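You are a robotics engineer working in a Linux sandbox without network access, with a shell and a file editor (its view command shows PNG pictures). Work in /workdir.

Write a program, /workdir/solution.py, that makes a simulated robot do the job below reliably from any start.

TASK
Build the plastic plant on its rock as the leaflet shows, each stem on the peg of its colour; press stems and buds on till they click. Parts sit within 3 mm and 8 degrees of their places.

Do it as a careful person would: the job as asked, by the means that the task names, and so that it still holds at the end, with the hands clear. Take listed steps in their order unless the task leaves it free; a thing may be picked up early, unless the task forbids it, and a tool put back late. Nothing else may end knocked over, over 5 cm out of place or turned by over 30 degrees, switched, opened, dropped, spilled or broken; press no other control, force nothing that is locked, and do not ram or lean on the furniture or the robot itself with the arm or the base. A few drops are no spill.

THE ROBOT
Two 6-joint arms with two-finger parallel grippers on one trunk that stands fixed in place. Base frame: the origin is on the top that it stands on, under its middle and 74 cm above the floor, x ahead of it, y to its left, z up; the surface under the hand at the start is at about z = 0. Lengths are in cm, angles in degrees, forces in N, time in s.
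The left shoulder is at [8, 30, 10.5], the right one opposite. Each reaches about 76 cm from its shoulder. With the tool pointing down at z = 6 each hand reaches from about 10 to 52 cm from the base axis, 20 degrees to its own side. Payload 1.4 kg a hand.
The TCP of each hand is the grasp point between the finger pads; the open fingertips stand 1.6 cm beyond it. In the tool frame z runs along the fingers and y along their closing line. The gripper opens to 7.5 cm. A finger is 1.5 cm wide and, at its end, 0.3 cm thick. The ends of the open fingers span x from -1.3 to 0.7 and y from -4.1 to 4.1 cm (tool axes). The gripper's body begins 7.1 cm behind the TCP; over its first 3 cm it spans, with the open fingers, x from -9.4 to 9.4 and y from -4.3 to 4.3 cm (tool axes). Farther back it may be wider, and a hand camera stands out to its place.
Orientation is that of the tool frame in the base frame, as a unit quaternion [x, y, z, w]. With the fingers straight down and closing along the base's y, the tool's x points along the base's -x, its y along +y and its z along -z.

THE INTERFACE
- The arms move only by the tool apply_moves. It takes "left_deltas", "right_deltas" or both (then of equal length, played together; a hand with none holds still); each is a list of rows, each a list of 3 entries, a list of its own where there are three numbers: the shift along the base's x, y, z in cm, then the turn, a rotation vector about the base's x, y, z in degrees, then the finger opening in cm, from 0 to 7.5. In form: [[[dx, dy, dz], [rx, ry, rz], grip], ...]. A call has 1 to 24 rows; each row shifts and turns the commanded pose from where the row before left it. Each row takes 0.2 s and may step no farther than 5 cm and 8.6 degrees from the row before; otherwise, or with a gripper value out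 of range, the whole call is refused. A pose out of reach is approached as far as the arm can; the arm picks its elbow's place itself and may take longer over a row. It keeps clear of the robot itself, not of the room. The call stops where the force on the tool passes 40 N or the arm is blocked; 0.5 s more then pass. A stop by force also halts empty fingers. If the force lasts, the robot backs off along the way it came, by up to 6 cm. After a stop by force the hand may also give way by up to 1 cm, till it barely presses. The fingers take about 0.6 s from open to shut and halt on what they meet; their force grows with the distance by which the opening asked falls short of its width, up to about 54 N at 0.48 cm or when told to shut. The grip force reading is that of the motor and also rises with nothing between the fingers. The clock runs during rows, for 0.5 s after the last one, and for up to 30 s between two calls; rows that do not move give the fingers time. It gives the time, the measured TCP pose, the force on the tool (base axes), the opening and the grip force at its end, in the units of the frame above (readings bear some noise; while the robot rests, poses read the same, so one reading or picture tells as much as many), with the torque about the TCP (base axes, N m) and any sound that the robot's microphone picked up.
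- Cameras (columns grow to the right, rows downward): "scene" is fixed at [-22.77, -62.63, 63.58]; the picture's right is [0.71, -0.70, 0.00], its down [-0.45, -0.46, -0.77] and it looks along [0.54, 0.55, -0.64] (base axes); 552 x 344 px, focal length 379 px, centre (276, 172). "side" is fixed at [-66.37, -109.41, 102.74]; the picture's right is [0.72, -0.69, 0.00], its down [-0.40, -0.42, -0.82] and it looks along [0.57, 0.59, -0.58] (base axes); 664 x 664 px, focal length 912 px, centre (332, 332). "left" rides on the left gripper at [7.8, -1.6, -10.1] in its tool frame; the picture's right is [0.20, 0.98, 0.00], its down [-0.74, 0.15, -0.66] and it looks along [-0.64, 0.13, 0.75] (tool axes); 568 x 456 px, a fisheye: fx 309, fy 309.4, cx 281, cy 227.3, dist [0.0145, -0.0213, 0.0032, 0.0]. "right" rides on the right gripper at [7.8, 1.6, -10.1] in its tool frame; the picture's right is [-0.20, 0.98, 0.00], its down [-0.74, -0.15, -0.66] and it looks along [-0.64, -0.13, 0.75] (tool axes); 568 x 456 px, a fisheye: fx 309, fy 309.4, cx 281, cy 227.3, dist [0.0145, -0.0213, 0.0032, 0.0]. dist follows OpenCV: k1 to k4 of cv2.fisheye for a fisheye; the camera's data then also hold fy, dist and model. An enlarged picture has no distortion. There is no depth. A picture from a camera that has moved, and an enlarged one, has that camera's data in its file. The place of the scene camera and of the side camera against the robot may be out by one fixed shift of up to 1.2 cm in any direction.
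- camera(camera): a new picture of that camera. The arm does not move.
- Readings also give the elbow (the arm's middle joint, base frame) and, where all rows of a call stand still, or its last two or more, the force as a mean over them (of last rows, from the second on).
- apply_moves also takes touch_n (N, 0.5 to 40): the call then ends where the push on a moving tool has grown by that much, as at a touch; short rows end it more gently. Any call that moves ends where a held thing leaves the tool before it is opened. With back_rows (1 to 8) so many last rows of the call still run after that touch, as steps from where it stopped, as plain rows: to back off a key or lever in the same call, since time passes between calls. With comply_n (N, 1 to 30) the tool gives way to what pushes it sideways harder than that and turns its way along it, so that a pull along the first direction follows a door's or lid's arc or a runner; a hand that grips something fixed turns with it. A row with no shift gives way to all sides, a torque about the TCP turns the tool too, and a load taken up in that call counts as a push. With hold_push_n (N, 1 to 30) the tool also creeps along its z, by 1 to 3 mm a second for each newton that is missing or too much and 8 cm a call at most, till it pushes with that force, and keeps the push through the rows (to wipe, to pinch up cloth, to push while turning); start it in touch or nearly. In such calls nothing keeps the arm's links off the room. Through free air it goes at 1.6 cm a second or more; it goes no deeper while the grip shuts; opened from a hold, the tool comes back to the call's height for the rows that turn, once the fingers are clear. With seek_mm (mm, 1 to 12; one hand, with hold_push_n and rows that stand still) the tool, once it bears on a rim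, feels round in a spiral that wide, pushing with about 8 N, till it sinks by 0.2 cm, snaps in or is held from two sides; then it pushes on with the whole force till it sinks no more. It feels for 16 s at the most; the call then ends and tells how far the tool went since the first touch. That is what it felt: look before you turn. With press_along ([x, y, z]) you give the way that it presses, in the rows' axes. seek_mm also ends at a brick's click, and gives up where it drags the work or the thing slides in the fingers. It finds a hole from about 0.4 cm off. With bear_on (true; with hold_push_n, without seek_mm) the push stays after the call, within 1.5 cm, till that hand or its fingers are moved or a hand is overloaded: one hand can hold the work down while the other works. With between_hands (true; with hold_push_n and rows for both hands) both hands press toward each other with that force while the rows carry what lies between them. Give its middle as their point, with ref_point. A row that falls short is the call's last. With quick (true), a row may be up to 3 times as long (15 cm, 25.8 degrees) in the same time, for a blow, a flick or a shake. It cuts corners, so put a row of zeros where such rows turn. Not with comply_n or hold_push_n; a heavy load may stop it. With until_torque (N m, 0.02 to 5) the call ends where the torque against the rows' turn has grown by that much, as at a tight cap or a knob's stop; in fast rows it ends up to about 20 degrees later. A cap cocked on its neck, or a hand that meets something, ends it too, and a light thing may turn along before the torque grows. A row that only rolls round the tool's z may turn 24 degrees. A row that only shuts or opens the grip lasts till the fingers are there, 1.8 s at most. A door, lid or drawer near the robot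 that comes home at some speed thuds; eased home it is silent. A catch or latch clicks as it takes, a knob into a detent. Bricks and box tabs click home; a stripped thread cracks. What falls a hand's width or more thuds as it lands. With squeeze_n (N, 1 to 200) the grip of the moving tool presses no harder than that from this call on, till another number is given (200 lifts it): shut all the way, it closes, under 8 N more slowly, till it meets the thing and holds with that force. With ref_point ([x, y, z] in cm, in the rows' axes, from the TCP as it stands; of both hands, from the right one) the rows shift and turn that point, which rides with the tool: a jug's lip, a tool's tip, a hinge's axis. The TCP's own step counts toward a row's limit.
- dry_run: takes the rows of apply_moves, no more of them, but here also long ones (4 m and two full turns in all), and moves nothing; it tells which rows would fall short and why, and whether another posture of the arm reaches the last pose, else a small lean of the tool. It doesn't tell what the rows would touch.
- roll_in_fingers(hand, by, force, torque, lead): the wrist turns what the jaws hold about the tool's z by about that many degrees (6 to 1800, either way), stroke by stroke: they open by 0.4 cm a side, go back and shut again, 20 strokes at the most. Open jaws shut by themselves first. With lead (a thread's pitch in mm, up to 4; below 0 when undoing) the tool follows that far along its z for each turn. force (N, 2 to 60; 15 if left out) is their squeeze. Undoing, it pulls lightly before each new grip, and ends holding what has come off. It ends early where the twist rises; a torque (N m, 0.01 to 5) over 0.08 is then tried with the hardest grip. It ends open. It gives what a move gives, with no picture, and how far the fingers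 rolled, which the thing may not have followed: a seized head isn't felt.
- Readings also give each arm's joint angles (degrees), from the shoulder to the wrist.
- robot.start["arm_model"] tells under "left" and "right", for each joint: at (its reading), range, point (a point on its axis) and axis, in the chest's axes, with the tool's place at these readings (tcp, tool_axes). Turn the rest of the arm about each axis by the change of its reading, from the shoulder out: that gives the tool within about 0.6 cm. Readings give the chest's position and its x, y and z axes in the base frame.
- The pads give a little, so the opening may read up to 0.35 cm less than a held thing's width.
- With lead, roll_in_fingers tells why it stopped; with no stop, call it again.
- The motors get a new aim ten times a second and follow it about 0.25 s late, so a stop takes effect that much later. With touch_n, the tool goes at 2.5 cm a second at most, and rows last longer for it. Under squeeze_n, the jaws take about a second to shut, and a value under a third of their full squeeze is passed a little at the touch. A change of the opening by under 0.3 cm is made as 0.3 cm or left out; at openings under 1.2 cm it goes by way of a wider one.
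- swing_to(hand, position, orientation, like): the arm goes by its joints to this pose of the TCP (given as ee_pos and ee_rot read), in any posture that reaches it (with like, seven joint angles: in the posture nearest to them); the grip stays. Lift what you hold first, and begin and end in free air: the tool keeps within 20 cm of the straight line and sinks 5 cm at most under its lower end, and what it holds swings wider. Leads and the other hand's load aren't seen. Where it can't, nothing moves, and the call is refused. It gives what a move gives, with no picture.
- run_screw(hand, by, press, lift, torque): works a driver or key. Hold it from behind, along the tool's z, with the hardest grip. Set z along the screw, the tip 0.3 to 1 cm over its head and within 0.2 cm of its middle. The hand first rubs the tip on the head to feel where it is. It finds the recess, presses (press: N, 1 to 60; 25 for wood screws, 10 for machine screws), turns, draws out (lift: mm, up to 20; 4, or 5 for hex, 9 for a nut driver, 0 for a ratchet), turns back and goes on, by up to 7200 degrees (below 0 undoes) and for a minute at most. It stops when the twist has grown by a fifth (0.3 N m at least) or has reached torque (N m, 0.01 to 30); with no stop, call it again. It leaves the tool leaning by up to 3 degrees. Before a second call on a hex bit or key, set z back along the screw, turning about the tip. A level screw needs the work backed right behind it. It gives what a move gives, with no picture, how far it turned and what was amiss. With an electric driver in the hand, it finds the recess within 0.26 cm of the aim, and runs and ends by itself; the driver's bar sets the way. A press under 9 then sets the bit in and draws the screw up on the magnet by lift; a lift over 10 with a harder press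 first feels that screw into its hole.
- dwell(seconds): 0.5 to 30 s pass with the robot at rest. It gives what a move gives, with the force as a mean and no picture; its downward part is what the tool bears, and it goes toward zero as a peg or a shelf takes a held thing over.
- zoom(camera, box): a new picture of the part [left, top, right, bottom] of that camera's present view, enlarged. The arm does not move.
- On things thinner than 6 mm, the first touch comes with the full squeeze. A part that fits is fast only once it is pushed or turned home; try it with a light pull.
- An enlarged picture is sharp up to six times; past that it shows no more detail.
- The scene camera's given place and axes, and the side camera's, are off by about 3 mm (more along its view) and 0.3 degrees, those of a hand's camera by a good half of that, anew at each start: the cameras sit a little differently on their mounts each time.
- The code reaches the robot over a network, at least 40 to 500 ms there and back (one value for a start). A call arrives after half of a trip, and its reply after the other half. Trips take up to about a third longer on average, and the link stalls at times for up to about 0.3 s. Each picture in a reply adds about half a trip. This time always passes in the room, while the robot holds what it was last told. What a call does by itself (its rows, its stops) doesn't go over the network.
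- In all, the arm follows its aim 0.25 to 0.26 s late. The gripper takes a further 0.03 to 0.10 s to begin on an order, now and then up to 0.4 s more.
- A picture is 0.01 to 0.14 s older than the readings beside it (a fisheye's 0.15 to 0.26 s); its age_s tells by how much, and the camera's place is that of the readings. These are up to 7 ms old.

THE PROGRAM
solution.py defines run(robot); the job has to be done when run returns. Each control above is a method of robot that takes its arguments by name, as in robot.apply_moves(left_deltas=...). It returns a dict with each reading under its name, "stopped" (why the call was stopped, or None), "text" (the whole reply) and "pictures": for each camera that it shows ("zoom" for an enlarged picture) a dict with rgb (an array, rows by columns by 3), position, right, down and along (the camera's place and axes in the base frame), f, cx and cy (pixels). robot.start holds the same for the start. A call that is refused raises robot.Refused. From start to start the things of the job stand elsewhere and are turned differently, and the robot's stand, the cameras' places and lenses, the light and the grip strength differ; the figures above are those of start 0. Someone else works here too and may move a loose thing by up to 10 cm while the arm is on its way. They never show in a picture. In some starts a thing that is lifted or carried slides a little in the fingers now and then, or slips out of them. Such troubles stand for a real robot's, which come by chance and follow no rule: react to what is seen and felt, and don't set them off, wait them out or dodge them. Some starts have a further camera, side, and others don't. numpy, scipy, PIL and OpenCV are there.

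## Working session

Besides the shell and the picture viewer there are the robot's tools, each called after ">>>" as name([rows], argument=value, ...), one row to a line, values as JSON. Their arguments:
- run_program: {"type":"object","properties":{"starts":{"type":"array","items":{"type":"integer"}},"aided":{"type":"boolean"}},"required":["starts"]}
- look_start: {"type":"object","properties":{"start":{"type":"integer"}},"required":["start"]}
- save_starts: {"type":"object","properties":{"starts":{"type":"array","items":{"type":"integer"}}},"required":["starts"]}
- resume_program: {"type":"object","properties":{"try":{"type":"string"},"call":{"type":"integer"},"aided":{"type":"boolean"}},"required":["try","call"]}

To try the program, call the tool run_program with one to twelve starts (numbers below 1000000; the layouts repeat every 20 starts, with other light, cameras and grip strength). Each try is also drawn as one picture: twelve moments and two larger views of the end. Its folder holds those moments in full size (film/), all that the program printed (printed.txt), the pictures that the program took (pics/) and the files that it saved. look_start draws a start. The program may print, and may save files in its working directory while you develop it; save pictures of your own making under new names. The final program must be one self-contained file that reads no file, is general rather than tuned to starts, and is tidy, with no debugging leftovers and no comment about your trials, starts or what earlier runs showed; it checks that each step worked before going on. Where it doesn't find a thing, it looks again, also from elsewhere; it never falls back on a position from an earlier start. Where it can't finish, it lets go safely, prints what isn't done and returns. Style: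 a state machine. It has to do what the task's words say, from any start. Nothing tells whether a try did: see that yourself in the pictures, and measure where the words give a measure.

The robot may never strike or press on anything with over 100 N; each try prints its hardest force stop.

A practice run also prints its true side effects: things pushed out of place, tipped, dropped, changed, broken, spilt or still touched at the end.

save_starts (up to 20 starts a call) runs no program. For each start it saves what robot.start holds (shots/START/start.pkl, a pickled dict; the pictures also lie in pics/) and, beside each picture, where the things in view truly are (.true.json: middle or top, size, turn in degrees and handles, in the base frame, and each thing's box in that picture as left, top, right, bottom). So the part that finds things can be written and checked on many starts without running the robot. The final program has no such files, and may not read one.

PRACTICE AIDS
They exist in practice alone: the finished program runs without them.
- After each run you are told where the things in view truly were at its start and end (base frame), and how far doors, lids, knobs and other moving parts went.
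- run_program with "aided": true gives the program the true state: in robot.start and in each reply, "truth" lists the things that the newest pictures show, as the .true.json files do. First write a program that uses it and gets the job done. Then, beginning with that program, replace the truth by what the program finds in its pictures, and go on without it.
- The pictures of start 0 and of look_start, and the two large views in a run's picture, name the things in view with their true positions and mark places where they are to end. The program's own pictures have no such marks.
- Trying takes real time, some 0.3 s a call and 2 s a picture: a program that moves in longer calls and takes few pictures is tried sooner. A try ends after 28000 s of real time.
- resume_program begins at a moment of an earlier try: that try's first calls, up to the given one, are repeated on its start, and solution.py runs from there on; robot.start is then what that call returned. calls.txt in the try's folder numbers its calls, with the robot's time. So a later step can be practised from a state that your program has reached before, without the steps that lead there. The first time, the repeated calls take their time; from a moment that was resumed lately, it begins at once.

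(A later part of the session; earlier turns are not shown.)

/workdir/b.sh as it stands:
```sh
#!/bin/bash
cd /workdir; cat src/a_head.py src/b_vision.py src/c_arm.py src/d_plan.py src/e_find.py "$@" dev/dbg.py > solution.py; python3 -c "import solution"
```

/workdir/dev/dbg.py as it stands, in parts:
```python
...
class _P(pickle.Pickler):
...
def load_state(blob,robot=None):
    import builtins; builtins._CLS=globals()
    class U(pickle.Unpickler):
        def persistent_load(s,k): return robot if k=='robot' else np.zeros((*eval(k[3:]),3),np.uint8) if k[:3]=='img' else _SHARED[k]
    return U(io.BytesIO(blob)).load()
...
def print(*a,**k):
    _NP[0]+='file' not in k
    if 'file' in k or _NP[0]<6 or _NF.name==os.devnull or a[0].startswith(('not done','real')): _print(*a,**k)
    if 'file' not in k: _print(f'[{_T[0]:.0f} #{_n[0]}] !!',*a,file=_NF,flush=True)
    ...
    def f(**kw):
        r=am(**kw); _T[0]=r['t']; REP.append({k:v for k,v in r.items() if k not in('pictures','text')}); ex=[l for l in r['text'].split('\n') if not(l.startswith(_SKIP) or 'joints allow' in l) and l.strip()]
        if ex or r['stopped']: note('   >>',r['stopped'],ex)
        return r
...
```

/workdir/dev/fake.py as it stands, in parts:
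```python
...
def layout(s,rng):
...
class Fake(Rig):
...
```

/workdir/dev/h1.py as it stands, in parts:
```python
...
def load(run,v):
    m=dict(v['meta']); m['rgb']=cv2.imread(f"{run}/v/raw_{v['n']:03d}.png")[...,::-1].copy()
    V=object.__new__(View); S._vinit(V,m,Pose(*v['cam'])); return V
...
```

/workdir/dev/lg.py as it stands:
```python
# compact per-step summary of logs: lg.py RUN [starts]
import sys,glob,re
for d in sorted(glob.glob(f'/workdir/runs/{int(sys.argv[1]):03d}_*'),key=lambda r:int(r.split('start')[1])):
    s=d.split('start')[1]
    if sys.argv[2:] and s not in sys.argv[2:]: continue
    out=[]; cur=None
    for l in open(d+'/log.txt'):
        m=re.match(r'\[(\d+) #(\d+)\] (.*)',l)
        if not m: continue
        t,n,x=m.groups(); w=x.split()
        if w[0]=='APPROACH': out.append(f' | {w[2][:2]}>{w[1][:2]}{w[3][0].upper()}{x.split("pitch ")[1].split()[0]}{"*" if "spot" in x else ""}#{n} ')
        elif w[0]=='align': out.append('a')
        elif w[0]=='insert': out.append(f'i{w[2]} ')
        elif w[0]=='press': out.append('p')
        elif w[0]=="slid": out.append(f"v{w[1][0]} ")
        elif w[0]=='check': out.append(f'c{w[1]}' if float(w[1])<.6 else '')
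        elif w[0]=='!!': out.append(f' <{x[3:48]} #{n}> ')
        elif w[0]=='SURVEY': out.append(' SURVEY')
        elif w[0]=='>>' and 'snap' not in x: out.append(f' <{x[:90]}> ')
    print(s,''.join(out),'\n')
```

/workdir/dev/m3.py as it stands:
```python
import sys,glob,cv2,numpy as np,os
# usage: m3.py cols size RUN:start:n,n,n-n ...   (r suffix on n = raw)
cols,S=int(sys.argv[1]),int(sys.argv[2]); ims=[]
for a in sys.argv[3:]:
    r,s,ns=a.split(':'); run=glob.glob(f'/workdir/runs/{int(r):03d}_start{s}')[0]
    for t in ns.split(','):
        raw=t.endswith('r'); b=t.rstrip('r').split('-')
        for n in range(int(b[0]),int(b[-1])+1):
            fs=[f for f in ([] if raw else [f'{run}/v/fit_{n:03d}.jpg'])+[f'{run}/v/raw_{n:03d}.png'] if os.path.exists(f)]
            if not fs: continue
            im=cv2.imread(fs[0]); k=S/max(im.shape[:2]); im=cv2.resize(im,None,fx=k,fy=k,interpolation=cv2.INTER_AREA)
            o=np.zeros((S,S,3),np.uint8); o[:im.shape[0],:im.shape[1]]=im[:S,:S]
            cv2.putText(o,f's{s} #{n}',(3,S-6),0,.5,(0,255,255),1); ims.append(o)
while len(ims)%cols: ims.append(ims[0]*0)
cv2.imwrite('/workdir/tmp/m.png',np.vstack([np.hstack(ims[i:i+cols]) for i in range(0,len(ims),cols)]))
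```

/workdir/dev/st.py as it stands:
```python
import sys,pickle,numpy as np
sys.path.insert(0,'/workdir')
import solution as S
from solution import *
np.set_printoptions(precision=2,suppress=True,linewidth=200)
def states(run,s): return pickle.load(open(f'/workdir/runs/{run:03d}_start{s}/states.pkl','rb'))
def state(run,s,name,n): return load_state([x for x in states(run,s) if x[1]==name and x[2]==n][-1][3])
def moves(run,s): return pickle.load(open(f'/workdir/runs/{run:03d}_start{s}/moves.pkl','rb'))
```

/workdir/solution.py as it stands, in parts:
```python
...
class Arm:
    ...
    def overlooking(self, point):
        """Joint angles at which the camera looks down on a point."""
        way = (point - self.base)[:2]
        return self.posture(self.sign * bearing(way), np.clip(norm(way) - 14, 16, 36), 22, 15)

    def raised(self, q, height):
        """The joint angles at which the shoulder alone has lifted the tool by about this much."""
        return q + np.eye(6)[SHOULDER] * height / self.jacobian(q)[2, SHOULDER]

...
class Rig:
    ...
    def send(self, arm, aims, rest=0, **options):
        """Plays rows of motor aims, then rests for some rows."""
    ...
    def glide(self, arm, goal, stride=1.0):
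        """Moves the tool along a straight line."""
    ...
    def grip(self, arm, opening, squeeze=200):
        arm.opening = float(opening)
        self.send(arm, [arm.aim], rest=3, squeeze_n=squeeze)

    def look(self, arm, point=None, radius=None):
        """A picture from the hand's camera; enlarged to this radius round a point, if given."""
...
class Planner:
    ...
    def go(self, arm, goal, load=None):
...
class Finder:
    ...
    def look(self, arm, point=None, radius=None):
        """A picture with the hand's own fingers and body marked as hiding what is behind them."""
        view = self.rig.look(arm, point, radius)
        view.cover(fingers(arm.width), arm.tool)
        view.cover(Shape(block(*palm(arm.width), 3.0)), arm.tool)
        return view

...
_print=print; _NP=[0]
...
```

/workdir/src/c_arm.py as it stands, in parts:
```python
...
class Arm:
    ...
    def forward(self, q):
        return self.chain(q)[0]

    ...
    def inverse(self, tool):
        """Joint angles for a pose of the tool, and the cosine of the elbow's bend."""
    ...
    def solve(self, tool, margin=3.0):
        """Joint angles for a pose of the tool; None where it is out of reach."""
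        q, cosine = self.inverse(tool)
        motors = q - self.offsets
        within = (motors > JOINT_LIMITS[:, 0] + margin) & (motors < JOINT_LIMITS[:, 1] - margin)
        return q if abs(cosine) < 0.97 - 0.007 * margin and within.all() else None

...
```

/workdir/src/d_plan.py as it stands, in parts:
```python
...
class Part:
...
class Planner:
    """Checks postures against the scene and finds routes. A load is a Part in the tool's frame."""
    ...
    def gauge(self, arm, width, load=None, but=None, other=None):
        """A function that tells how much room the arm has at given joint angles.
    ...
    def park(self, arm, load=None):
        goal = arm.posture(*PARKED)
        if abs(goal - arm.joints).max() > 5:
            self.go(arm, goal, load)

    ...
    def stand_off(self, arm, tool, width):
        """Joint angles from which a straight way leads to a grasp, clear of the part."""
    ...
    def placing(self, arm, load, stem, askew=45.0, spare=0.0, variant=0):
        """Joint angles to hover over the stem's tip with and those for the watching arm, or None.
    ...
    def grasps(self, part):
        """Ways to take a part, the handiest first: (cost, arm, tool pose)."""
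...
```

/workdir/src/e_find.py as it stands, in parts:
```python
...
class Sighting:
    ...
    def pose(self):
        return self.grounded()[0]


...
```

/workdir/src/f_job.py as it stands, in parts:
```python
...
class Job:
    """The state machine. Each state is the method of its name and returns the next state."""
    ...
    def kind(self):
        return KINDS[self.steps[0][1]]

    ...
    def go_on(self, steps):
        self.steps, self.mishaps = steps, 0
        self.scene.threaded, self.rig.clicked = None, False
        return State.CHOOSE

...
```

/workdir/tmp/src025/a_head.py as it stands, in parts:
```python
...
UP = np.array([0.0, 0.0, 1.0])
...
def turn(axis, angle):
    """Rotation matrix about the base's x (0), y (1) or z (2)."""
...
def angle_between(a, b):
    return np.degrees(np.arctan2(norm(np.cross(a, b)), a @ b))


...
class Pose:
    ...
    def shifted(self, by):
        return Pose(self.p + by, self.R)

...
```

```bash
cd /workdir/dev; cat > t4.py <<'E'
from fake import *
s=8
class R: start=pickle.load(open(f'/workdir/shots/{s%20}/start.pkl','rb'))
rng=np.random.default_rng(s); rig=Fake(R); rig.legs=[]; sc=layout(s,rng); P=Planner(rig,sc)
for a in rig.arms: P.park(a)
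part=[p for p in sc.loose if p.kind.colour=='white'][0]
for pl in [(18,-9)]:
    for yaw in range(0,360,20):
        R=turn(2,yaw)@turn(1,90); part.pose=Pose([*pl,.7]-R[:,2]*4,R)
        for cost,arm,tool in P.grasps(part):
            if arm.side=='right' and cost<4.5 and abs(angle_between(tool.axis,-part.pose.axis)-54)<1:
                q,c=arm.inverse(tool); load=Part(part.kind,tool.inverse()@part.pose)
                print(yaw,q,'%.2f'%c,'room %.2f'%P.gauge(arm,2.6,but=part)(q),arm.solve(tool) is not None,arm.solve(tool.shifted(UP*3)) is not None,P.stand_off(arm,tool,2.6) is not None,P.placing(arm,load,'white',25.) is not None)
E
python3 t4.py
```

```text
0 [ 38.4  32.3 103.6  73.7  68.6  32.7] 0.00 room -1.36 True True True True
20 [45.4 38.3 94.  80.9 75.4 21. ] 0.17 room -1.36 True False True True
40 [52.7 42.1 87.7 85.5 82.6 10.3] 0.28 room -1.36 False False True True
60 [60.2 43.5 85.4 87.1 89.9  0.1] 0.32 room -0.37 False False True True
80 [ 67.6  42.2  87.6  85.6  97.2 -10.1] 0.28 room 0.75 False False True True
100 [ 74.9  38.4  93.8  81.1 104.4 -20.7] 0.17 room 0.75 True False True True
120 [ 81.9  32.5 103.4  73.9 111.3 -32.4] 0.01 room 0.03 True True True True
140 [ 88.3  24.5 115.3  64.5 117.5 -45.7] -0.20 room -4.38 True True False True
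160 [ 93.5  14.4 128.8  53.  122.6 -61.7] -0.42 room -5.79 True True False True
180 [ 96.7   1.6 143.2  40.1 125.7 -81.7] -0.64 room -1.38 True True True True
200 [  95.7  -15.1  157.5   27.5  124.7 -107.5] -0.81 room 0.75 True True True True
220 [  85.6  -36.6  169.1   20.5  114.8 -140.5] -0.91 room 0.75 False False False True
240 [  60.6  -51.   173.7   21.3   90.4 -179.5] -0.94 room -0.97 False False False True
260 [ 35.4 -37.2 169.4  20.5  65.6 141.4] -0.91 room 0.75 False False False True
280 [ 24.9 -15.6 157.8  27.2  55.4 108.2] -0.81 room -0.56 True True True True
300 [ 23.7   1.2 143.5  39.8  54.3  82.2] -0.64 room -0.55 True True True True
320 [ 26.8  14.1 129.1  52.7  57.3  62.1] -0.43 room -0.77 True True True True
340 [ 32.1  24.3 115.6  64.2  62.4  46.1] -0.20 room -0.91 True True True True
```

```bash
cd /workdir/dev; cat > t_drop.py <<'E'

_rng=np.random.default_rng(int(time.time()*1000)%100000)
_carry=Job.carry
def _drop(self):
    if len(self.steps)>14: return _carry(self)
    arm=self.arm; self.planner.park(arm,self.load)
    hover,_=self.planner.placing(arm,self.load,self.stem) or self.planner.placing(arm,self.load,self.stem,spare=-.3)
    goal=arm.raised(hover,_rng.uniform(0,1.5)); u=_rng.random()
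    if u<.5: goal=goal+(arm.joints-goal)*_rng.uniform(.1,.9)
    try: self.planner.go(arm,goal,self.load)
    except NoWay: pass
    at=self.mouth; self.rig.grip(arm,3.5); self.load=None
    self.rig.send(arm,[arm.aim],rest=5)
    self.rig.glide(arm,arm.tool.shifted(UP*3))
    _print('drop',self.steps[0],at.round(1),'route' if u<.5 else 'tip')
    for a in (arm,):
        try:
            self.planner.go(a,a.overlooking(at*[1,1,0])); self.rig.look(a)
        except NoWay: pass
    rest=self.steps[1:]
    return self.go_on(rest if len(rest)>3 else [])
Job.carry=_drop
E
cd ..; ./b.sh src/f_job.py; cat dev/t_drop.py >> solution.py; python3 -c "import solution"
```

```text
(no output)
```

>>> run_program(starts=[1,4,8,12])

```text
start 1: the program ran to its end; ended at 1135 s after 609 calls; force stops 0; side effects: none; picture: runs/027_start1/film.png
truly, at the start (base frame, cm): cast rock base middle [33.3, -7.7, 1.4], turned -90.0 degrees; broad green leaf ring middle [45.4, 9.0, 1.3], turned 90.0 degrees; feathery teal leaf ring middle [45.4, 16.9, 1.3], turned 113.0 degrees; feathery teal leaf ring middle [36.4, 17.0, 1.3], turned 136.0 degrees; red leaf ring middle [33.8, -32.4, 1.3], turned 159.0 degrees; small yellow leaf ring middle [33.9, -40.4, 1.3], turned -178.0 degrees; broad green leaf ring middle [36.4, 24.9, 1.3], turned 101.0 degrees; broad green leaf ring middle [36.4, 9.1, 1.3], turned 124.0 degrees; feathery teal leaf ring middle [27.4, 24.9, 1.3], turned 147.0 degrees; feathery teal leaf ring middle [27.4, 17.0, 1.3], turned 170.0 degrees; red leaf ring middle [21.2, -50.6, 0.9], turned -130.0 degrees; small yellow leaf ring middle [34.0, -24.4, 1.3], turned -144.0 degrees; broad green leaf ring middle [27.4, 9.1, 1.3], turned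 112.0 degrees; red leaf ring middle [26.8, -24.3, 1.3], turned 135.0 degrees; small yellow leaf ring middle [26.9, -32.4, 1.3], turned 158.0 degrees; black plant stem middle [46.1, -40.5, 6.3], turned -90.0 degrees
truly, at the end (base frame, cm): cast rock base middle [33.3, -7.7, 1.4], turned -90.0 degrees; broad green leaf ring middle [33.2, 10.6, 1.3], turned 100.0 degrees; feathery teal leaf ring middle [37.3, 7.6, 1.4], turned 88.0 degrees; feathery teal leaf ring middle [33.3, -0.7, 6.3], turned 116.0 degrees; red leaf ring middle [34.0, -22.3, 1.3], turned -169.0 degrees; small yellow leaf ring middle [30.2, -34.3, 1.3], turned 30.0 degrees; broad green leaf ring middle [33.3, -0.7, 4.5], turned 39.0 degrees; broad green leaf ring middle [33.2, -7.7, 4.5], turned 150.0 degrees; feathery teal leaf ring middle [33.3, -7.7, 6.3], turned 69.0 degrees; feathery teal leaf ring middle [33.3, 25.8, 1.3], turned -170.0 degrees; red leaf ring middle [26.9, -3.6, 0.9], turned 39.0 degrees; small yellow leaf ring middle [24.5, -15.5, 0.9], turned -55.0 degrees; broad green leaf ring middle [33.2, -14.7, 4.5], turned 147.0 degrees; red leaf ring middle [24.1, -10.6, 0.9], turned 50.0 degrees; small yellow leaf ring middle [29.7, -23.0, 1.3], turned 141.0 degrees; black plant stem middle [33.3, -0.7, 7.7], turned -23.0 degrees
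drop ('brown', 'green') [36.2 14.8 21.8] route
drop ('black', 'teal') [33.8 -1.3 15.9] tip
drop ('black', 'teal') [30.6 25.4 20.3] route
drop ('brown', 'teal') [36.9  3.2 20.6] route
drop ('brown', 'teal') [33.7 -8.4 18. ] tip
drop ('white', 'red') [ 33.9 -15.3  11.5] tip
drop ('black', 'red') [33.5 -1.5 16.2] tip
drop ('brown', 'red') [33.8 -8.5 17.2] tip
drop ('white', 'yellow') [ 33.8 -15.4  12. ] tip
drop ('black', 'yellow') [ 32.1 -22.9  19.8] route
drop ('brown', 'yellow') [ 33.7 -15.8  18.7] route
real time 1101 cpu 39

start 4: the program ran to its end; ended at 1194 s after 622 calls; force stops 0; side effects: none; picture: runs/027_start4/film.png
truly, at the start (base frame, cm): cast rock base middle [33.4, 2.4, 1.4], turned -90.0 degrees; broad green leaf ring middle [45.5, 19.1, 1.3], turned 90.0 degrees; feathery teal leaf ring middle [45.5, 27.0, 1.3], turned 113.0 degrees; feathery teal leaf ring middle [36.5, 27.0, 1.3], turned 136.0 degrees; red leaf ring middle [34.0, -22.3, 1.3], turned 159.0 degrees; small yellow leaf ring middle [34.1, -30.3, 1.3], turned -178.0 degrees; broad green leaf ring middle [36.6, 34.9, 1.3], turned 101.0 degrees; broad green leaf ring middle [36.5, 19.1, 1.3], turned 124.0 degrees; feathery teal leaf ring middle [27.6, 35.0, 1.3], turned 147.0 degrees; feathery teal leaf ring middle [27.5, 27.1, 1.3], turned 170.0 degrees; red leaf ring middle [25.3, -39.7, 0.9], turned -156.0 degrees; small yellow leaf ring middle [34.2, -14.3, 1.3], turned -144.0 degrees; broad green leaf ring middle [27.5, 19.2, 1.3], turned 112.0 degrees; red leaf ring middle [27.0, -14.2, 1.3], turned 135.0 degrees; small yellow leaf ring middle [27.0, -22.3, 1.3], turned 158.0 degrees; black plant stem middle [46.3, -30.4, 6.3], turned -90.0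 degrees
truly, at the end (base frame, cm): cast rock base middle [33.4, 2.3, 1.4], turned -90.0 degrees; broad green leaf ring middle [33.4, 2.3, 6.4], turned 46.0 degrees; feathery teal leaf ring middle [33.3, 27.0, 1.3], turned 100.0 degrees; feathery teal leaf ring middle [33.4, 9.4, 6.3], turned 120.0 degrees; red leaf ring middle [33.3, -4.7, 6.3], turned -170.0 degrees; small yellow leaf ring middle [24.9, 11.4, 0.9], turned -136.0 degrees; broad green leaf ring middle [33.4, -4.7, 4.5], turned 31.0 degrees; broad green leaf ring middle [33.4, 9.4, 4.5], turned -93.0 degrees; feathery teal leaf ring middle [33.8, 5.9, 6.7], turned 79.0 degrees; feathery teal leaf ring middle [28.5, 27.6, 1.3], turned 150.0 degrees; red leaf ring middle [37.1, -16.5, 1.3], turned -66.0 degrees; small yellow leaf ring middle [38.2, -29.6, 1.5], turned -16.0 degrees; broad green leaf ring middle [33.4, 2.3, 4.5], turned 91.0 degrees; red leaf ring middle [33.4, 9.4, 8.1], turned 156.0 degrees; small yellow leaf ring middle [8.8, -3.3, 1.1], turned 141.0 degrees; black plant stem middle [33.4, 9.3, 7.7], turned -42.0 degrees
carry: the arm was stopped: stopped in row 17 (left hand): the held thing left the tool; the commanded pose is now the measured one
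drop ('brown', 'green') [33.6  2.3 17.1] tip
drop ('black', 'teal') [33.5  9.6 15.7] tip
drop ('black', 'teal') [29.  27.1 19.3] route
drop ('brown', 'teal') [28.7 27.5 19.9] route
drop ('brown', 'teal') [34.1  6.6 19.2] route
drop ('white', 'red') [33.4 -4.6 12.6] tip
drop ('black', 'red') [33.4  9.4 15.6] tip
drop ('brown', 'red') [ 35.  -14.2  20.3] route
drop ('white', 'yellow') [ 29.1 -27.4  18.7] route
grasp: the part is not seen in the fingers
drop ('black', 'yellow') [33.3  9.7 14.8] tip
drop ('brown', 'yellow') [33.5  2.3 17.5] tip
real time 1172 cpu 40

start 8: the program ran to its end; ended at 2664 s after 1599 calls; force stops 0; side effects: none; picture: runs/027_start8/film.png
truly, at the start (base frame, cm): cast rock base middle [33.0, 2.0, 1.4], turned -90.0 degrees; broad green leaf ring middle [45.0, 18.8, 1.3], turned 90.0 degrees; feathery teal leaf ring middle [45.0, 26.7, 1.3], turned 113.0 degrees; feathery teal leaf ring middle [36.0, 26.7, 1.3], turned 136.0 degrees; red leaf ring middle [33.7, -22.7, 1.3], turned 159.0 degrees; small yellow leaf ring middle [33.8, -30.7, 1.3], turned -178.0 degrees; broad green leaf ring middle [36.0, 34.6, 1.3], turned 101.0 degrees; broad green leaf ring middle [36.0, 18.8, 1.3], turned 124.0 degrees; feathery teal leaf ring middle [27.0, 34.6, 1.3], turned 147.0 degrees; feathery teal leaf ring middle [27.0, 26.7, 1.3], turned 170.0 degrees; red leaf ring middle [17.9, -39.5, 0.9], turned 59.0 degrees; small yellow leaf ring middle [33.8, -14.7, 1.3], turned -144.0 degrees; broad green leaf ring middle [27.0, 18.8, 1.3], turned 112.0 degrees; red leaf ring middle [26.6, -14.6, 1.3], turned 135.0 degrees; small yellow leaf ring middle [26.7, -22.7, 1.3], turned 158.0 degrees; black plant stem middle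 [46.0, -30.7, 6.3], turned -90.0 degrees
truly, at the end (base frame, cm): 
drop ('brown', 'green') [28.6 27.6 20.2] route
carry: the arm was stopped: stopped in row 15 (left hand): the held thing left the tool; the commanded pose is now the measured one
drop ('black', 'teal') [32.4 18.4 18.3] route
grasp: the arm was stopped: stopped in row 6 (left hand): the held thing left the tool; the commanded pose is now the measured one
grasp: the arm was stopped: stopped in row 6 (left hand): the held thing left the tool; the commanded pose is now the measured one
drop ('black', 'teal') [32.6  9.5 15.7] tip
drop ('brown', 'teal') [32.6  2.8 17.7] tip
choose: no teal ring is in sight
choose: no teal ring is in sight
drop ('white', 'red') [ 28.8 -27.6  19. ] route
drop ('black', 'red') [32.6  9.6 15.6] tip
drop ('white', 'yellow') [32.9 -4.5 12.6] tip
not done at the brown peg: teal ring, red ring, yellow ring, pink bud
real time 2372 cpu 123

start 12: the program ran to its end; ended at 1263 s after 558 calls; force stops 0; side effects: none; picture: runs/027_start12/film.png
truly, at the start (base frame, cm): cast rock base middle [33.0, 2.0, 1.4], turned -90.0 degrees; broad green leaf ring middle [45.0, 18.8, 1.3], turned 90.0 degrees; feathery teal leaf ring middle [45.0, 26.7, 1.3], turned 113.0 degrees; feathery teal leaf ring middle [36.0, 26.7, 1.3], turned 136.0 degrees; red leaf ring middle [33.7, -22.7, 1.3], turned 159.0 degrees; small yellow leaf ring middle [33.8, -30.7, 1.3], turned -178.0 degrees; broad green leaf ring middle [36.0, 34.6, 1.3], turned 101.0 degrees; broad green leaf ring middle [36.0, 18.8, 1.3], turned 124.0 degrees; feathery teal leaf ring middle [27.0, 34.6, 1.3], turned 147.0 degrees; feathery teal leaf ring middle [27.0, 26.7, 1.3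], turned 170.0 degrees; red leaf ring middle [23.5, -39.4, 0.9], turned 69.0 degrees; small yellow leaf ring middle [33.8, -14.7, 1.3], turned -144.0 degrees; broad green leaf ring middle [27.0, 18.8, 1.3], turned 112.0 degrees; red leaf ring middle [26.6, -14.6, 1.3], turned 135.0 degrees; small yellow leaf ring middle [26.7, -22.7, 1.3], turned 158.0 degrees; black plant stem middle [46.0, -30.7, 6.3], turned -90.0 degrees
truly, at the end (base frame, cm): cast rock base middle [33.0, 2.0, 1.4], turned -90.0 degrees; broad green leaf ring middle [31.0, 25.5, 1.4], turned 96.0 degrees; feathery teal leaf ring middle [33.0, 9.0, 8.1], turned 45.0 degrees; feathery teal leaf ring middle [33.0, 8.9, 6.3], turned 124.0 degrees; red leaf ring middle [50.4, -5.1, 1.0], turned 139.0 degrees; small yellow leaf ring middle [41.4, -7.4, 0.9], turned 25.0 degrees; broad green leaf ring middle [33.0, 9.0, 4.5], turned 30.0 degrees; broad green leaf ring middle [33.0, -5.0, 4.6], turned 67.0 degrees; feathery teal leaf ring middle [33.0, 2.0, 6.3], turned 66.0 degrees; feathery teal leaf ring middle [37.1, 0.5, 2.6], turned -70.0 degrees; red leaf ring middle [33.6, -17.9, 1.3], turned 127.0 degrees; small yellow leaf ring middle [35.2, -12.0, 1.3], turned 110.0 degrees; broad green leaf ring middle [32.9, 2.0, 4.5], turned 83.0 degrees; red leaf ring middle [30.2, 22.3, 1.3], turned -177.0 degrees; small yellow leaf ring middle [34.1, -3.6, 5.2], turned -145.0 degrees; black plant stem middle [33.0, 9.0, 7.7], turned -28.0 degrees
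drop ('brown', 'green') [29.6 26.  20.6] route
drop ('black', 'teal') [32.6  9.7 16. ] tip
drop ('black', 'teal') [32.2  9.6 16.6] tip
drop ('brown', 'teal') [33.1  2.2 17.3] tip
drop ('brown', 'teal') [32.7  2.5 17. ] tip
drop ('white', 'red') [32.8 -4.7 11.5] tip
drop ('black', 'red') [30.7 22.4 18.9] route
drop ('brown', 'red') [ 34.2 -16.9  20.9] route
drop ('white', 'yellow') [ 33.3 -17.3  16.2] route
drop ('black', 'yellow') [36.5 -6.9 19.8] route
drop ('brown', 'yellow') [32.7  2.  17.4] tip
real time 1183 cpu 33
```

```bash
cd /workdir/dev; cat > t5.py <<'E'
import sys,glob,re,cv2,numpy as np
ims=[]
for s in (1,4,12,8):
    d=f'/workdir/runs/027_start{s}'
    fs=sorted(glob.glob(d+'/v/raw_*.png'))
    wide=[f for f in fs if cv2.imread(f).shape[:2]==(456,568)]
    print(s,len(fs),[int(f[-7:-4]) for f in wide][-14:])
E
python3 t5.py; python3 lg.py 27 4 8 | cut -c1-2600; ls ../runs/027_start1/film
```

```text
1 168 [50, 53, 54, 138, 141, 144, 147, 150, 153, 156, 159, 162, 165, 168]
4 175 [104, 105, 106, 144, 147, 150, 153, 156, 159, 162, 165, 169, 172, 175]
12 140 [31, 33, 36, 110, 113, 116, 119, 122, 125, 128, 131, 134, 137, 140]
8 506 [481, 482, 484, 485, 487, 489, 490, 491, 492, 494, 495, 500, 503, 506]
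4  SURVEY | wh>whR22#39 aaai0.59 pppp | bl>blR22#51 aaai0.73 pppp | br>brR22#63 aaai0.56 ppp | gr>whL22#75  <   >> stopped in row 17 (left hand): the held thing left the tool; the commanded pose is n>  <carry: the arm was stopped: stopped in row 17 #79>  SURVEY | gr>whL22#107 aaai0.62  | gr>blL22#119 aaai0.47 v4  | gr>brL22#131 aai0.62 v6  | gr>brL22#141  | te>blL22#144  | te>blL22#147  <   >> None ['heard: thud']>  | te>brL22#150  <   >> None ['heard: thud']>  | te>brL22#153  <   >> None ['heard: thud']>  | re>whR22#156  | re>blL22#159  | re>brR30#162  <   >> None ['heard: thud']>  | ye>whR22#165  | ye>whR22#166  <   >> None ['heard: thud']>  | ye>blR30#169  <grasp: the part is not seen in the fingers #171>  <   >> None ['heard: thud']>  | ye>brR30#172  <   >> None ['heard: thud']>  <real time 1172 cpu 40 #175>  

8  SURVEY | wh>whR22#36 aaai0.64 ppp | bl>blR22#48 aaaai0.56 ppp | br>brR22#62 aai0.45 ppp | gr>whL22#72 aaai0.79  | gr>blL22#84 aaai0.74 v4  | gr>brL22#96 aaai0.78 v6  | gr>brL22#108  <   >> None ['heard: thud']>  | te>blL22#111  <   >> stopped in row 15 (left hand): the held thing left the tool; the commanded pose is n>  <carry: the arm was stopped: stopped in row 15 #113>  SURVEYc0.00c0.00 | te>blL22#151  <   >> None ['heard: thud']>  | te>blL22#154  <   >> stopped in row 6 (left hand): the held thing left the tool; the commanded pose is no>  <grasp: the arm was stopped: stopped in row 6  #155>  SURVEYc0.00c0.00 | te>blL22#194  <   >> stopped in row 6 (left hand): the held thing left the tool; the commanded pose is no>  <grasp: the arm was stopped: stopped in row 6  #195>  SURVEYc0.00c0.00 | te>blL22#235  | te>brL22#238  <   >> None ['heard: thud']>  <choose: no teal ring is in sight #241>  SURVEYc0.03c0.04 <choose: no teal ring is in sight #284>  SURVEYc0.03c0.04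 <choose: no teal ring is in sight #328>  SURVEYc0.03c0.04 <choose: no teal ring is in sight #371>  SURVEYc0.03c0.04 <choose: no teal ring is in sight #414>  SURVEYc0.03c0.04 <choose: no teal ring is in sight #455>  SURVEYc0.04c0.03 <choose: no teal ring is in sight #497>  | re>whR22#497  <   >> None ['heard: thud']>  | re>blL22#500  | ye>whR22#503  <not done at the brown peg: teal ring, red rin #506>  <real time 2372 cpu 123 #506>  

00_0s.png
01_40s.png
02_83s.png
03_127s.png
04_181s.png
05_260s.png
06_402s.png
07_554s.png
08_725s.png
09_853s.png
10_1000s.png
11_1135s.png
```

```bash
cd /workdir/dev; python3 m3.py 4 500 27:1:153r,162r,168r 27:4:153r,169r,175r 27:12:122r,137r,140r 27:8:155r,195r,503r
```

```text
(no output)
```

View /workdir/tmp/m.png

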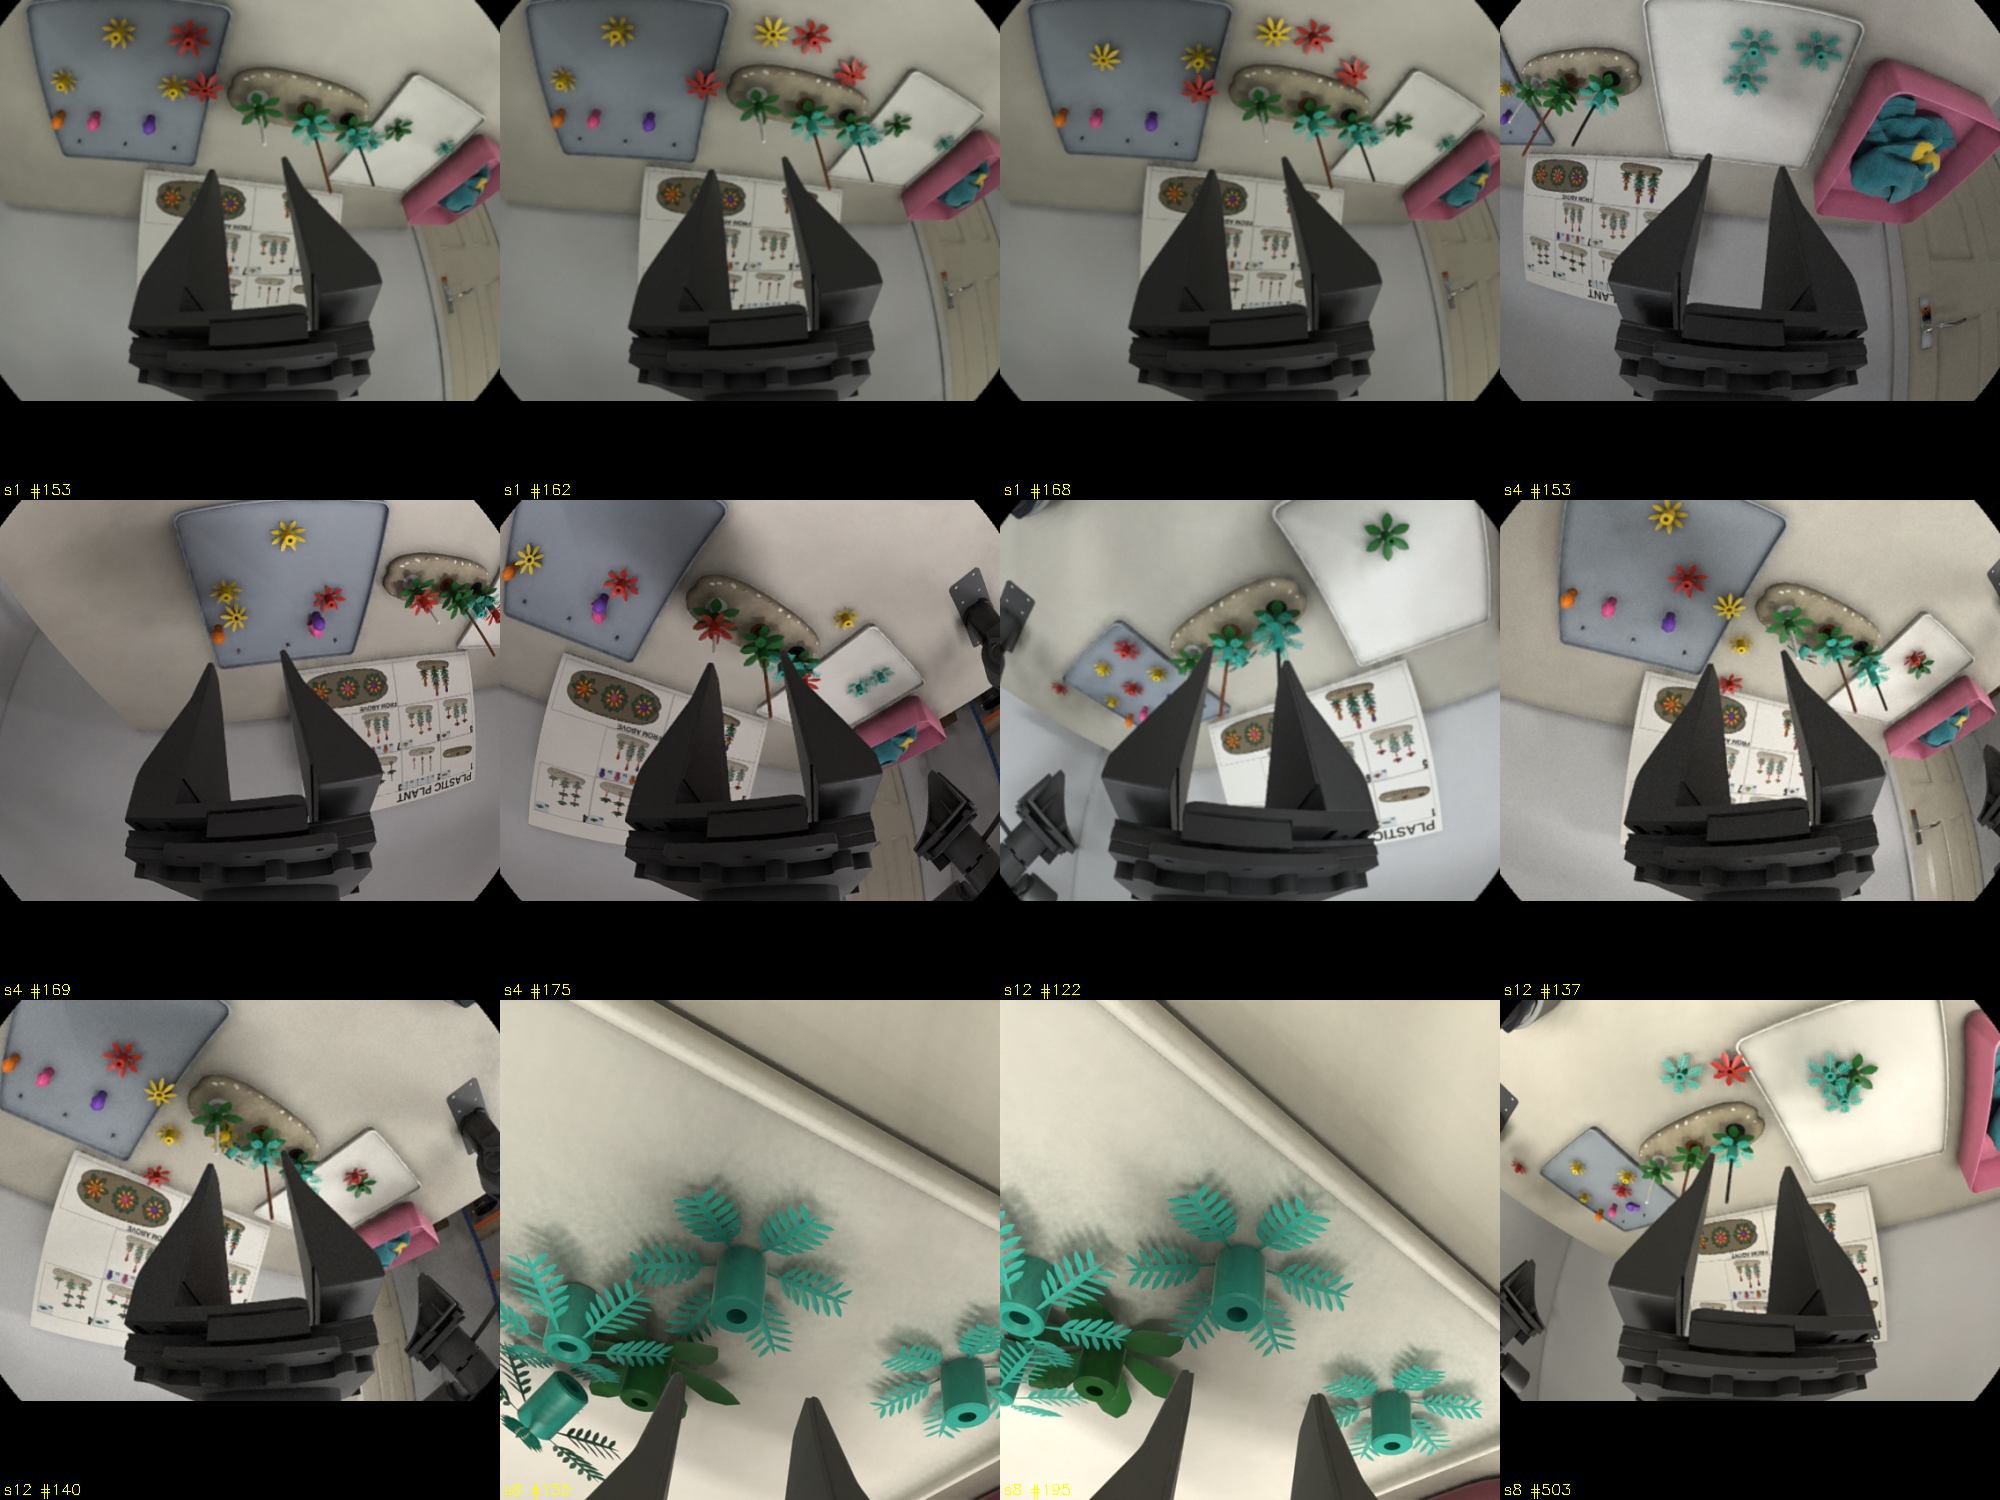

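```bash
cd /workdir/dev; cat > t5.py <<'E'
import cv2,numpy as np
def c(s,n,x,y,h=70):
    im=cv2.imread(f'/workdir/runs/027_start{s}/v/raw_{n:03d}.png'); k=568/500; x,y=int(x*k),int(y*k); y=max(y,h); x=max(x,h)
    return cv2.resize(im[y-h:y+h,x-h:x+h],(420,420),interpolation=cv2.INTER_CUBIC)
a=[c(1,168,310,55),c(1,168,155,65),c(4,169,240,75),c(4,175,330,140),c(12,140,190,130),c(12,140,340,180,50),c(8,503,220,80),c(8,503,340,80,50)]
cv2.imwrite('/workdir/tmp/m.png',np.vstack([np.hstack(a[:4]),np.hstack(a[4:])]))
E
python3 t5.py; grep -A3 -B6 "left the tool" ../runs/027_start{4,8}/log.txt | grep -v "!!\|RECOVER\|SURVEY" | cut -c14-150 | head -60
```

```text
tart4/log.txt-[364 #75] call 210
tart4/log.txt-[364 #75] APPROACH white green left [36.74 19.24  0.41] pitch 22 
tart4/log.txt-[377 #76] GRASP
tart4/log.txt-[388 #77] load 0.90 [-0.03  0.01  0.11] turn 0 1.2
tart4/log.txt-[388 #77] CARRY
tart4/log.txt-[393 #78] load 0.91 [-0.05 -0.    0.02] turn 6 1.17
tart4/log.txt:[405 #79]    >> stopped in row 17 (left hand): the held thing left the tool; the commanded pose is now the measured one ['h
tart4/log.txt-[504 #107] CHOOSE

tart8/log.txt-[568 #110]    >> None ['heard: thud']
tart8/log.txt-[574 #111] CHOOSE
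tart8/log.txt-[574 #111] call 352
tart8/log.txt-[574 #111] APPROACH black teal left [35.46 27.17  0.4 ] pitch 22 
tart8/log.txt-[579 #112] GRASP
tart8/log.txt-[590 #113] load 0.88 [-0.02  0.04 -0.03] turn 1 1.15
tart8/log.txt:[599 #113]    >> stopped in row 15 (left hand): the held thing left the tool; the commanded pose is now the measured one ['
tart8/log.txt-[779 #150] check 0.00 [-1.69 -0.95 -0.85] spin -8

tart8/log.txt-[815 #153] load 0.85 [-0.03  0.04 -0.05] turn 0 1.23
tart8/log.txt-[826 #153]    >> None ['heard: thud']
tart8/log.txt-[833 #154] CHOOSE
tart8/log.txt-[833 #154] call 503
tart8/log.txt-[833 #154] APPROACH black teal left [25.56 27.24  0.41] pitch 22 
tart8/log.txt-[839 #155] GRASP
tart8/log.txt:[849 #155]    >> stopped in row 6 (left hand): the held thing left the tool; the commanded pose is now the measured one ['s
tart8/log.txt-[1035 #193] check 0.00 [-1.65 -0.92 -0.84] spin -8
tart8/log.txt-[1047 #194] check 0.00 [ 0.28 -1.76 -1.17] spin -8
tart8/log.txt-[1047 #194] CHOOSE
tart8/log.txt-[1047 #194] call 631
tart8/log.txt-[1047 #194] APPROACH black teal left [24.59 27.53  0.41] pitch 22 
tart8/log.txt-[1061 #195] GRASP
tart8/log.txt:[1071 #195]    >> stopped in row 6 (left hand): the held thing left the tool; the commanded pose is now the measured one ['
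tart8/log.txt-[1256 #234] check 0.00 [-1.66 -0.93 -0.84] spin -8
```

View /workdir/tmp/m.png

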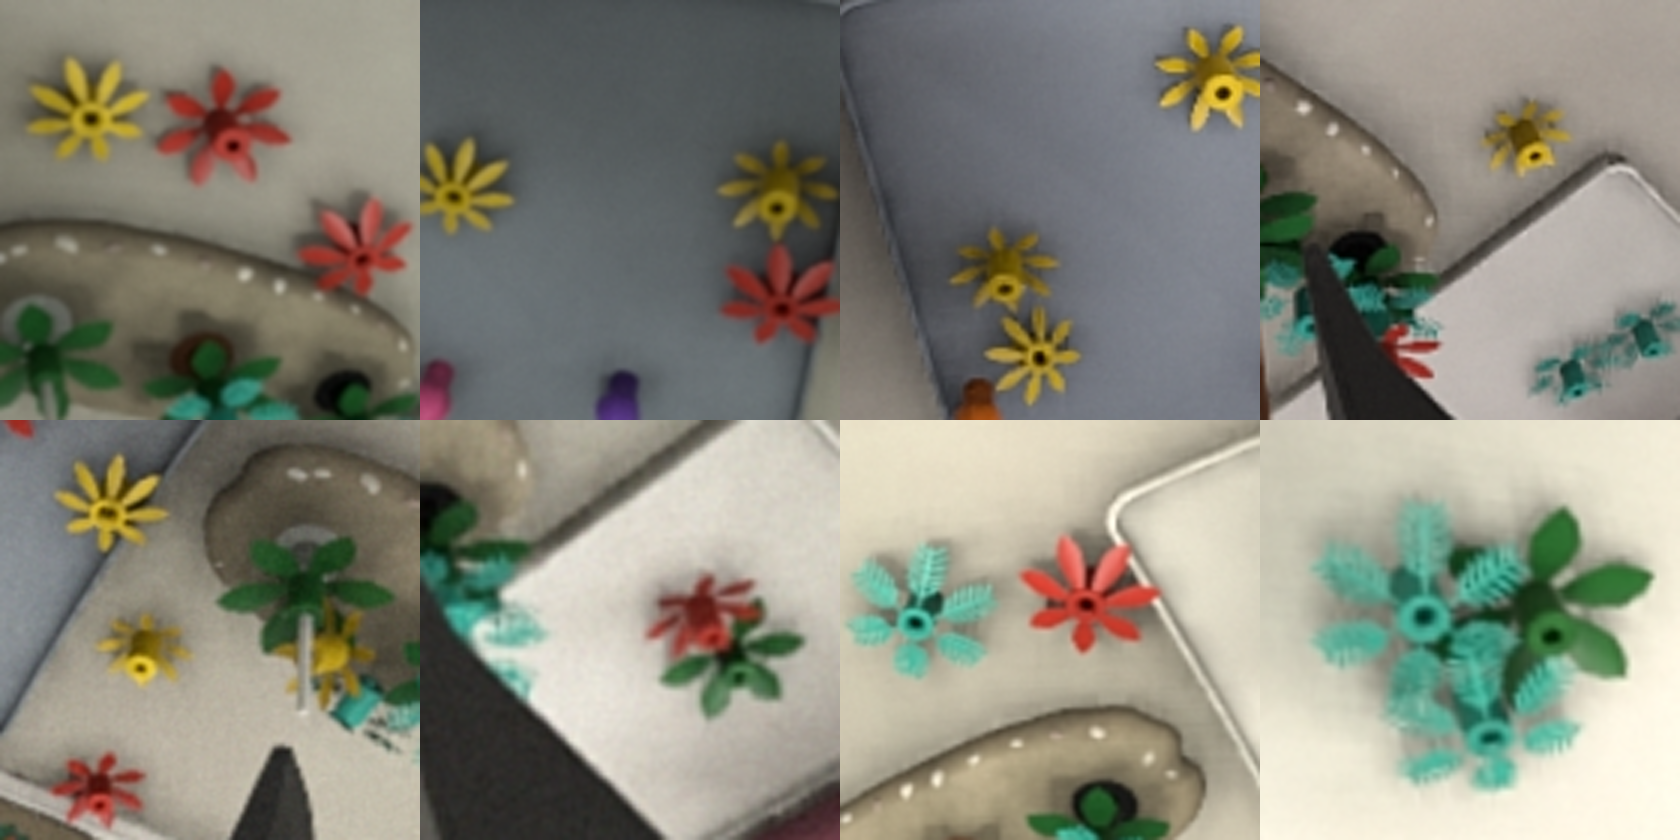

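```bash
cd /workdir/dev; cat > t6.py <<'E'
from st import *
def show(run,s,lo,hi,side):
    J=load_state(states(run,s)[-1][3]); arm=J.rig.arms[side=='right']; print('--',run,s)
    for m in moves(run,s):
        if lo<=m['n']<=hi and m['side']==side: print(m['n'],len(m['aims']),arm.forward(m['m']+arm.offsets).p,'w',m['width'],'F',m['force'])
show(27,4,76,79,'left'); show(27,8,112,113,'left'); show(27,8,155,155,'left'); show(27,8,195,195,'left'); show(27,8,236,237,'left')
E
python3 t6.py; grep -h " load " ../runs/02[4-7]_*/log.txt | awk '{t=$(NF-1); if (t>=5) print}' | cut -c1-80;  python3 m3.py 5 380 27:4:77-78 27:8:113,155,195
```

```text
-- 27 4
76 8 [36.81 19.18  4.84] w 2.61 F [ 1.2  0.8 -0.2]
76 9 [36.43 19.33  2.99] w 2.61 F [ 0.2 -0.7 -1.1]
76 1 [36.43 19.33  3.  ] w 1.2 F [ 0.07  0.25 -0.17]
76 8 [36.39 19.4   5.82] w 1.2 F [ 2.5 -0.6  0.4]
77 19 [25.97 29.98 22.06] w 1.17 F [-0.4  0.  -0.1]
79 30 [35.18  9.73 22.23] w 0.0 F [-0.6  0.4  0.8]
79 1 [35.17  9.72 22.23] w 2.61 F [ 0.57 -0.28  0.3 ]
79 8 [35.19  9.74 25.58] w 2.61 F [-1.2  0.4 -0.8]
79 15 [22.98 13.03 21.8 ] w 2.61 F [-1.  -0.3 -0.3]
-- 27 8
112 8 [35.08 27.33  4.97] w 2.6 F [ 1.2 -0.2 -0.2]
112 10 [34.59 27.4   2.96] w 2.6 F [-0.5 -0.1 -0.3]
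112 1 [34.6  27.37  2.97] w 1.15 F [-1.23 -0.03 -0.29]
112 8 [34.54 27.45  5.79] w 1.15 F [0.6 0.2 0.7]
113 18 [25.98 29.97 21.99] w 1.15 F [-0.7  0.8 -1.1]
113 18 [32.24 10.   18.34] w 0.0 F [ 0.1 -0.7 -0.4]
113 1 [32.25 10.04 18.34] w 2.6 F [ 0.    0.15 -0.03]
113 8 [32.28 10.01 21.65] w 2.6 F [-0.5  1.3 -1.6]
113 11 [22.96 12.89 21.84] w 2.6 F [ 1.   0.  -1.5]
-- 27 8
155 8 [25.89 26.83  5.22] w 2.63 F [ 1.2 -0.2  0.6]
155 10 [25.13 26.98  3.01] w 2.63 F [-2.6  0.8 -0.3]
155 1 [25.14 26.97  3.03] w 1.15 F [-0.14  0.24  0.15]
155 8 [25.15 26.99  5.95] w 0.0 F [ 1.   0.3 -0.5]
155 1 [25.15 27.    5.95] w 2.6 F [0.02 0.   0.06]
155 8 [25.03 26.99  9.26] w 2.6 F [-0.9  0.6 -0.3]
155 26 [23.05 13.08 22.02] w 2.6 F [-0.1  0.2 -0.1]
-- 27 8
195 8 [25.08 26.93  5.25] w 2.6 F [ 1.5 -0.2  0.4]
195 10 [24.3  27.09  3.13] w 2.6 F [-0.8  0.3 -1.6]
195 1 [24.31 27.09  3.13] w 1.15 F [-0.51  0.7   0.01]
195 8 [24.16 27.11  6.01] w 0.0 F [-0.8  0.3  0.3]
195 1 [24.16 27.12  6.  ] w 2.6 F [-0.03  0.11 -0.17]
195 8 [24.2  27.11  9.45] w 2.6 F [ 0.9  0.6 -0.7]
195 28 [22.93 13.03 21.97] w 2.6 F [-0.9 -0.2 -1.2]
-- 27 8
236 8 [25.63 27.16  5.19] w 2.6 F [1.5 0.2 0.1]
236 10 [24.96 27.31  3.22] w 2.6 F [-2.   0.4 -0.7]
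236 1 [24.97 27.31  3.23] w 1.15 F [-1.28  0.9  -0.19]
236 8 [24.81 27.36  6.11] w 1.15 F [ 1.9 -0.5  0. ]
237 22 [25.97 30.1  21.77] w 1.15 F [-0.4 -0.2 -1.6]
237 20 [32.36  9.48 18.36] w 1.15 F [ 1.   0.5 -0.4]
237 1 [32.35  9.48 18.35] w 3.47 F [-0.08 -0.04  0.04]
237 1 [32.35  9.48 18.35] w 3.47 F [0.04 0.04 0.14]
237 8 [32.34  9.46 21.28] w 3.47 F [-0.9  0.7 -1.9]
237 13 [21.55 18.01 21.99] w 3.47 F [-1.   0.6 -1.5]
[268 #74] load 0.97 [-0.39  0.08  0.4 ] 0.31
[669 #140] load 0.72 [-0.01 -0.    0.  ] 1.22
[1378 #274] load 0.87 [-0.01 -0.01  0.  ] 1.87
[1398 #276] load 0.88 [-0.   -0.01 -0.  ] 1.87
[744 #146] load 0.79 [-0.01 -0.    0.  ] 1.19
[892 #168] load 0.76 [-0.01  0.    0.  ] 1.21
[1102 #198] load 0.91 [ 0.01 -0.   -0.  ] 1.21
[1322 #230] load 0.94 [ 0.01 -0.   -0.  ] 1.15
[112 #44] load 0.86 [-0.   -0.01  0.  ] 0.32
[572 #114] load 0.81 [-0.09  0.07  0.1 ] 1.23
[974 #173] load 0.91 [ 0.06  0.01 -0.4 ] 1.15
[1067 #185] load 0.98 [-0.01  0.    0.  ] 1.26
[1132 #194] load 0.97 [-0.49 -0.28 -0.1 ] 1.23
[1177 #197] load 0.92 [-0.01  0.01  0.  ] 1.23
[1360 #223] load 0.85 [-0.01  0.    0.  ] 1.23
[1766 #276] load 0.82 [ 0.12 -0.02 -0.2 ] 1.93
[1798 #282] load 0.84 [ 0.01 -0.   -0.  ] 1.93
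[327 #73] load 0.82 [-0.09  0.03  0.1 ] 1.18
[400 #85] load 0.85 [-0.09  0.02  0.1 ] 1.22
[1070 #217] load 0.97 [-0.04  0.41 -0.03] turn 5 1.17
[1377 #265] load 0.89 [ 0.11  0.08 -0.11] turn 6 1.85
[1685 #296] load 0.90 [ 0.63 -0.03 -0.27] turn 11 1.78
[1790 #259] load 0.86 [-0.01 -0.01 -0.09] turn 5 1.82
[988 #178] load 1.00 [-0.33 -0.3  -0.05] turn 6 1.17
[1124 #195] load 0.99 [ 0.02 -0.12 -0.07] turn 5 1.14
[1267 #218] load 0.92 [ 0.13  0.27 -0.11] turn 5 1.17
[1338 #228] load 0.87 [ 0.13 -0.01 -0.17] turn 5 1.83
[1729 #327] load 0.96 [ 0.19  0.35 -0.05] turn 17 1.12
[1286 #233] load 0.77 [ 0.06 -0.17 -0.2 ] turn 5 1.85
[1433 #256] load 0.79 [-0.2  -0.11 -0.48] turn 8 1.83
[1131 #133] load 0.99 [ 0.3   0.01 -0.16] turn 18 1.15
[393 #78] load 0.91 [-0.05 -0.    0.02] turn 6 1.17
[782 #146] load 0.91 [-0.07 -0.22 -0.05] turn 8 1.17
[1080 #168] load 0.98 [ 0.03  0.18 -0.3 ] turn 12 1.17
[345 #74] load 0.90 [0.04 0.07 0.07] turn 8 1.15
[494 #99] load 0.96 [-0.02  0.   -0.04] turn 9 1.2
[1292 #237] load 0.86 [-0.02 -0.05 -0.03] turn 7 1.15
```

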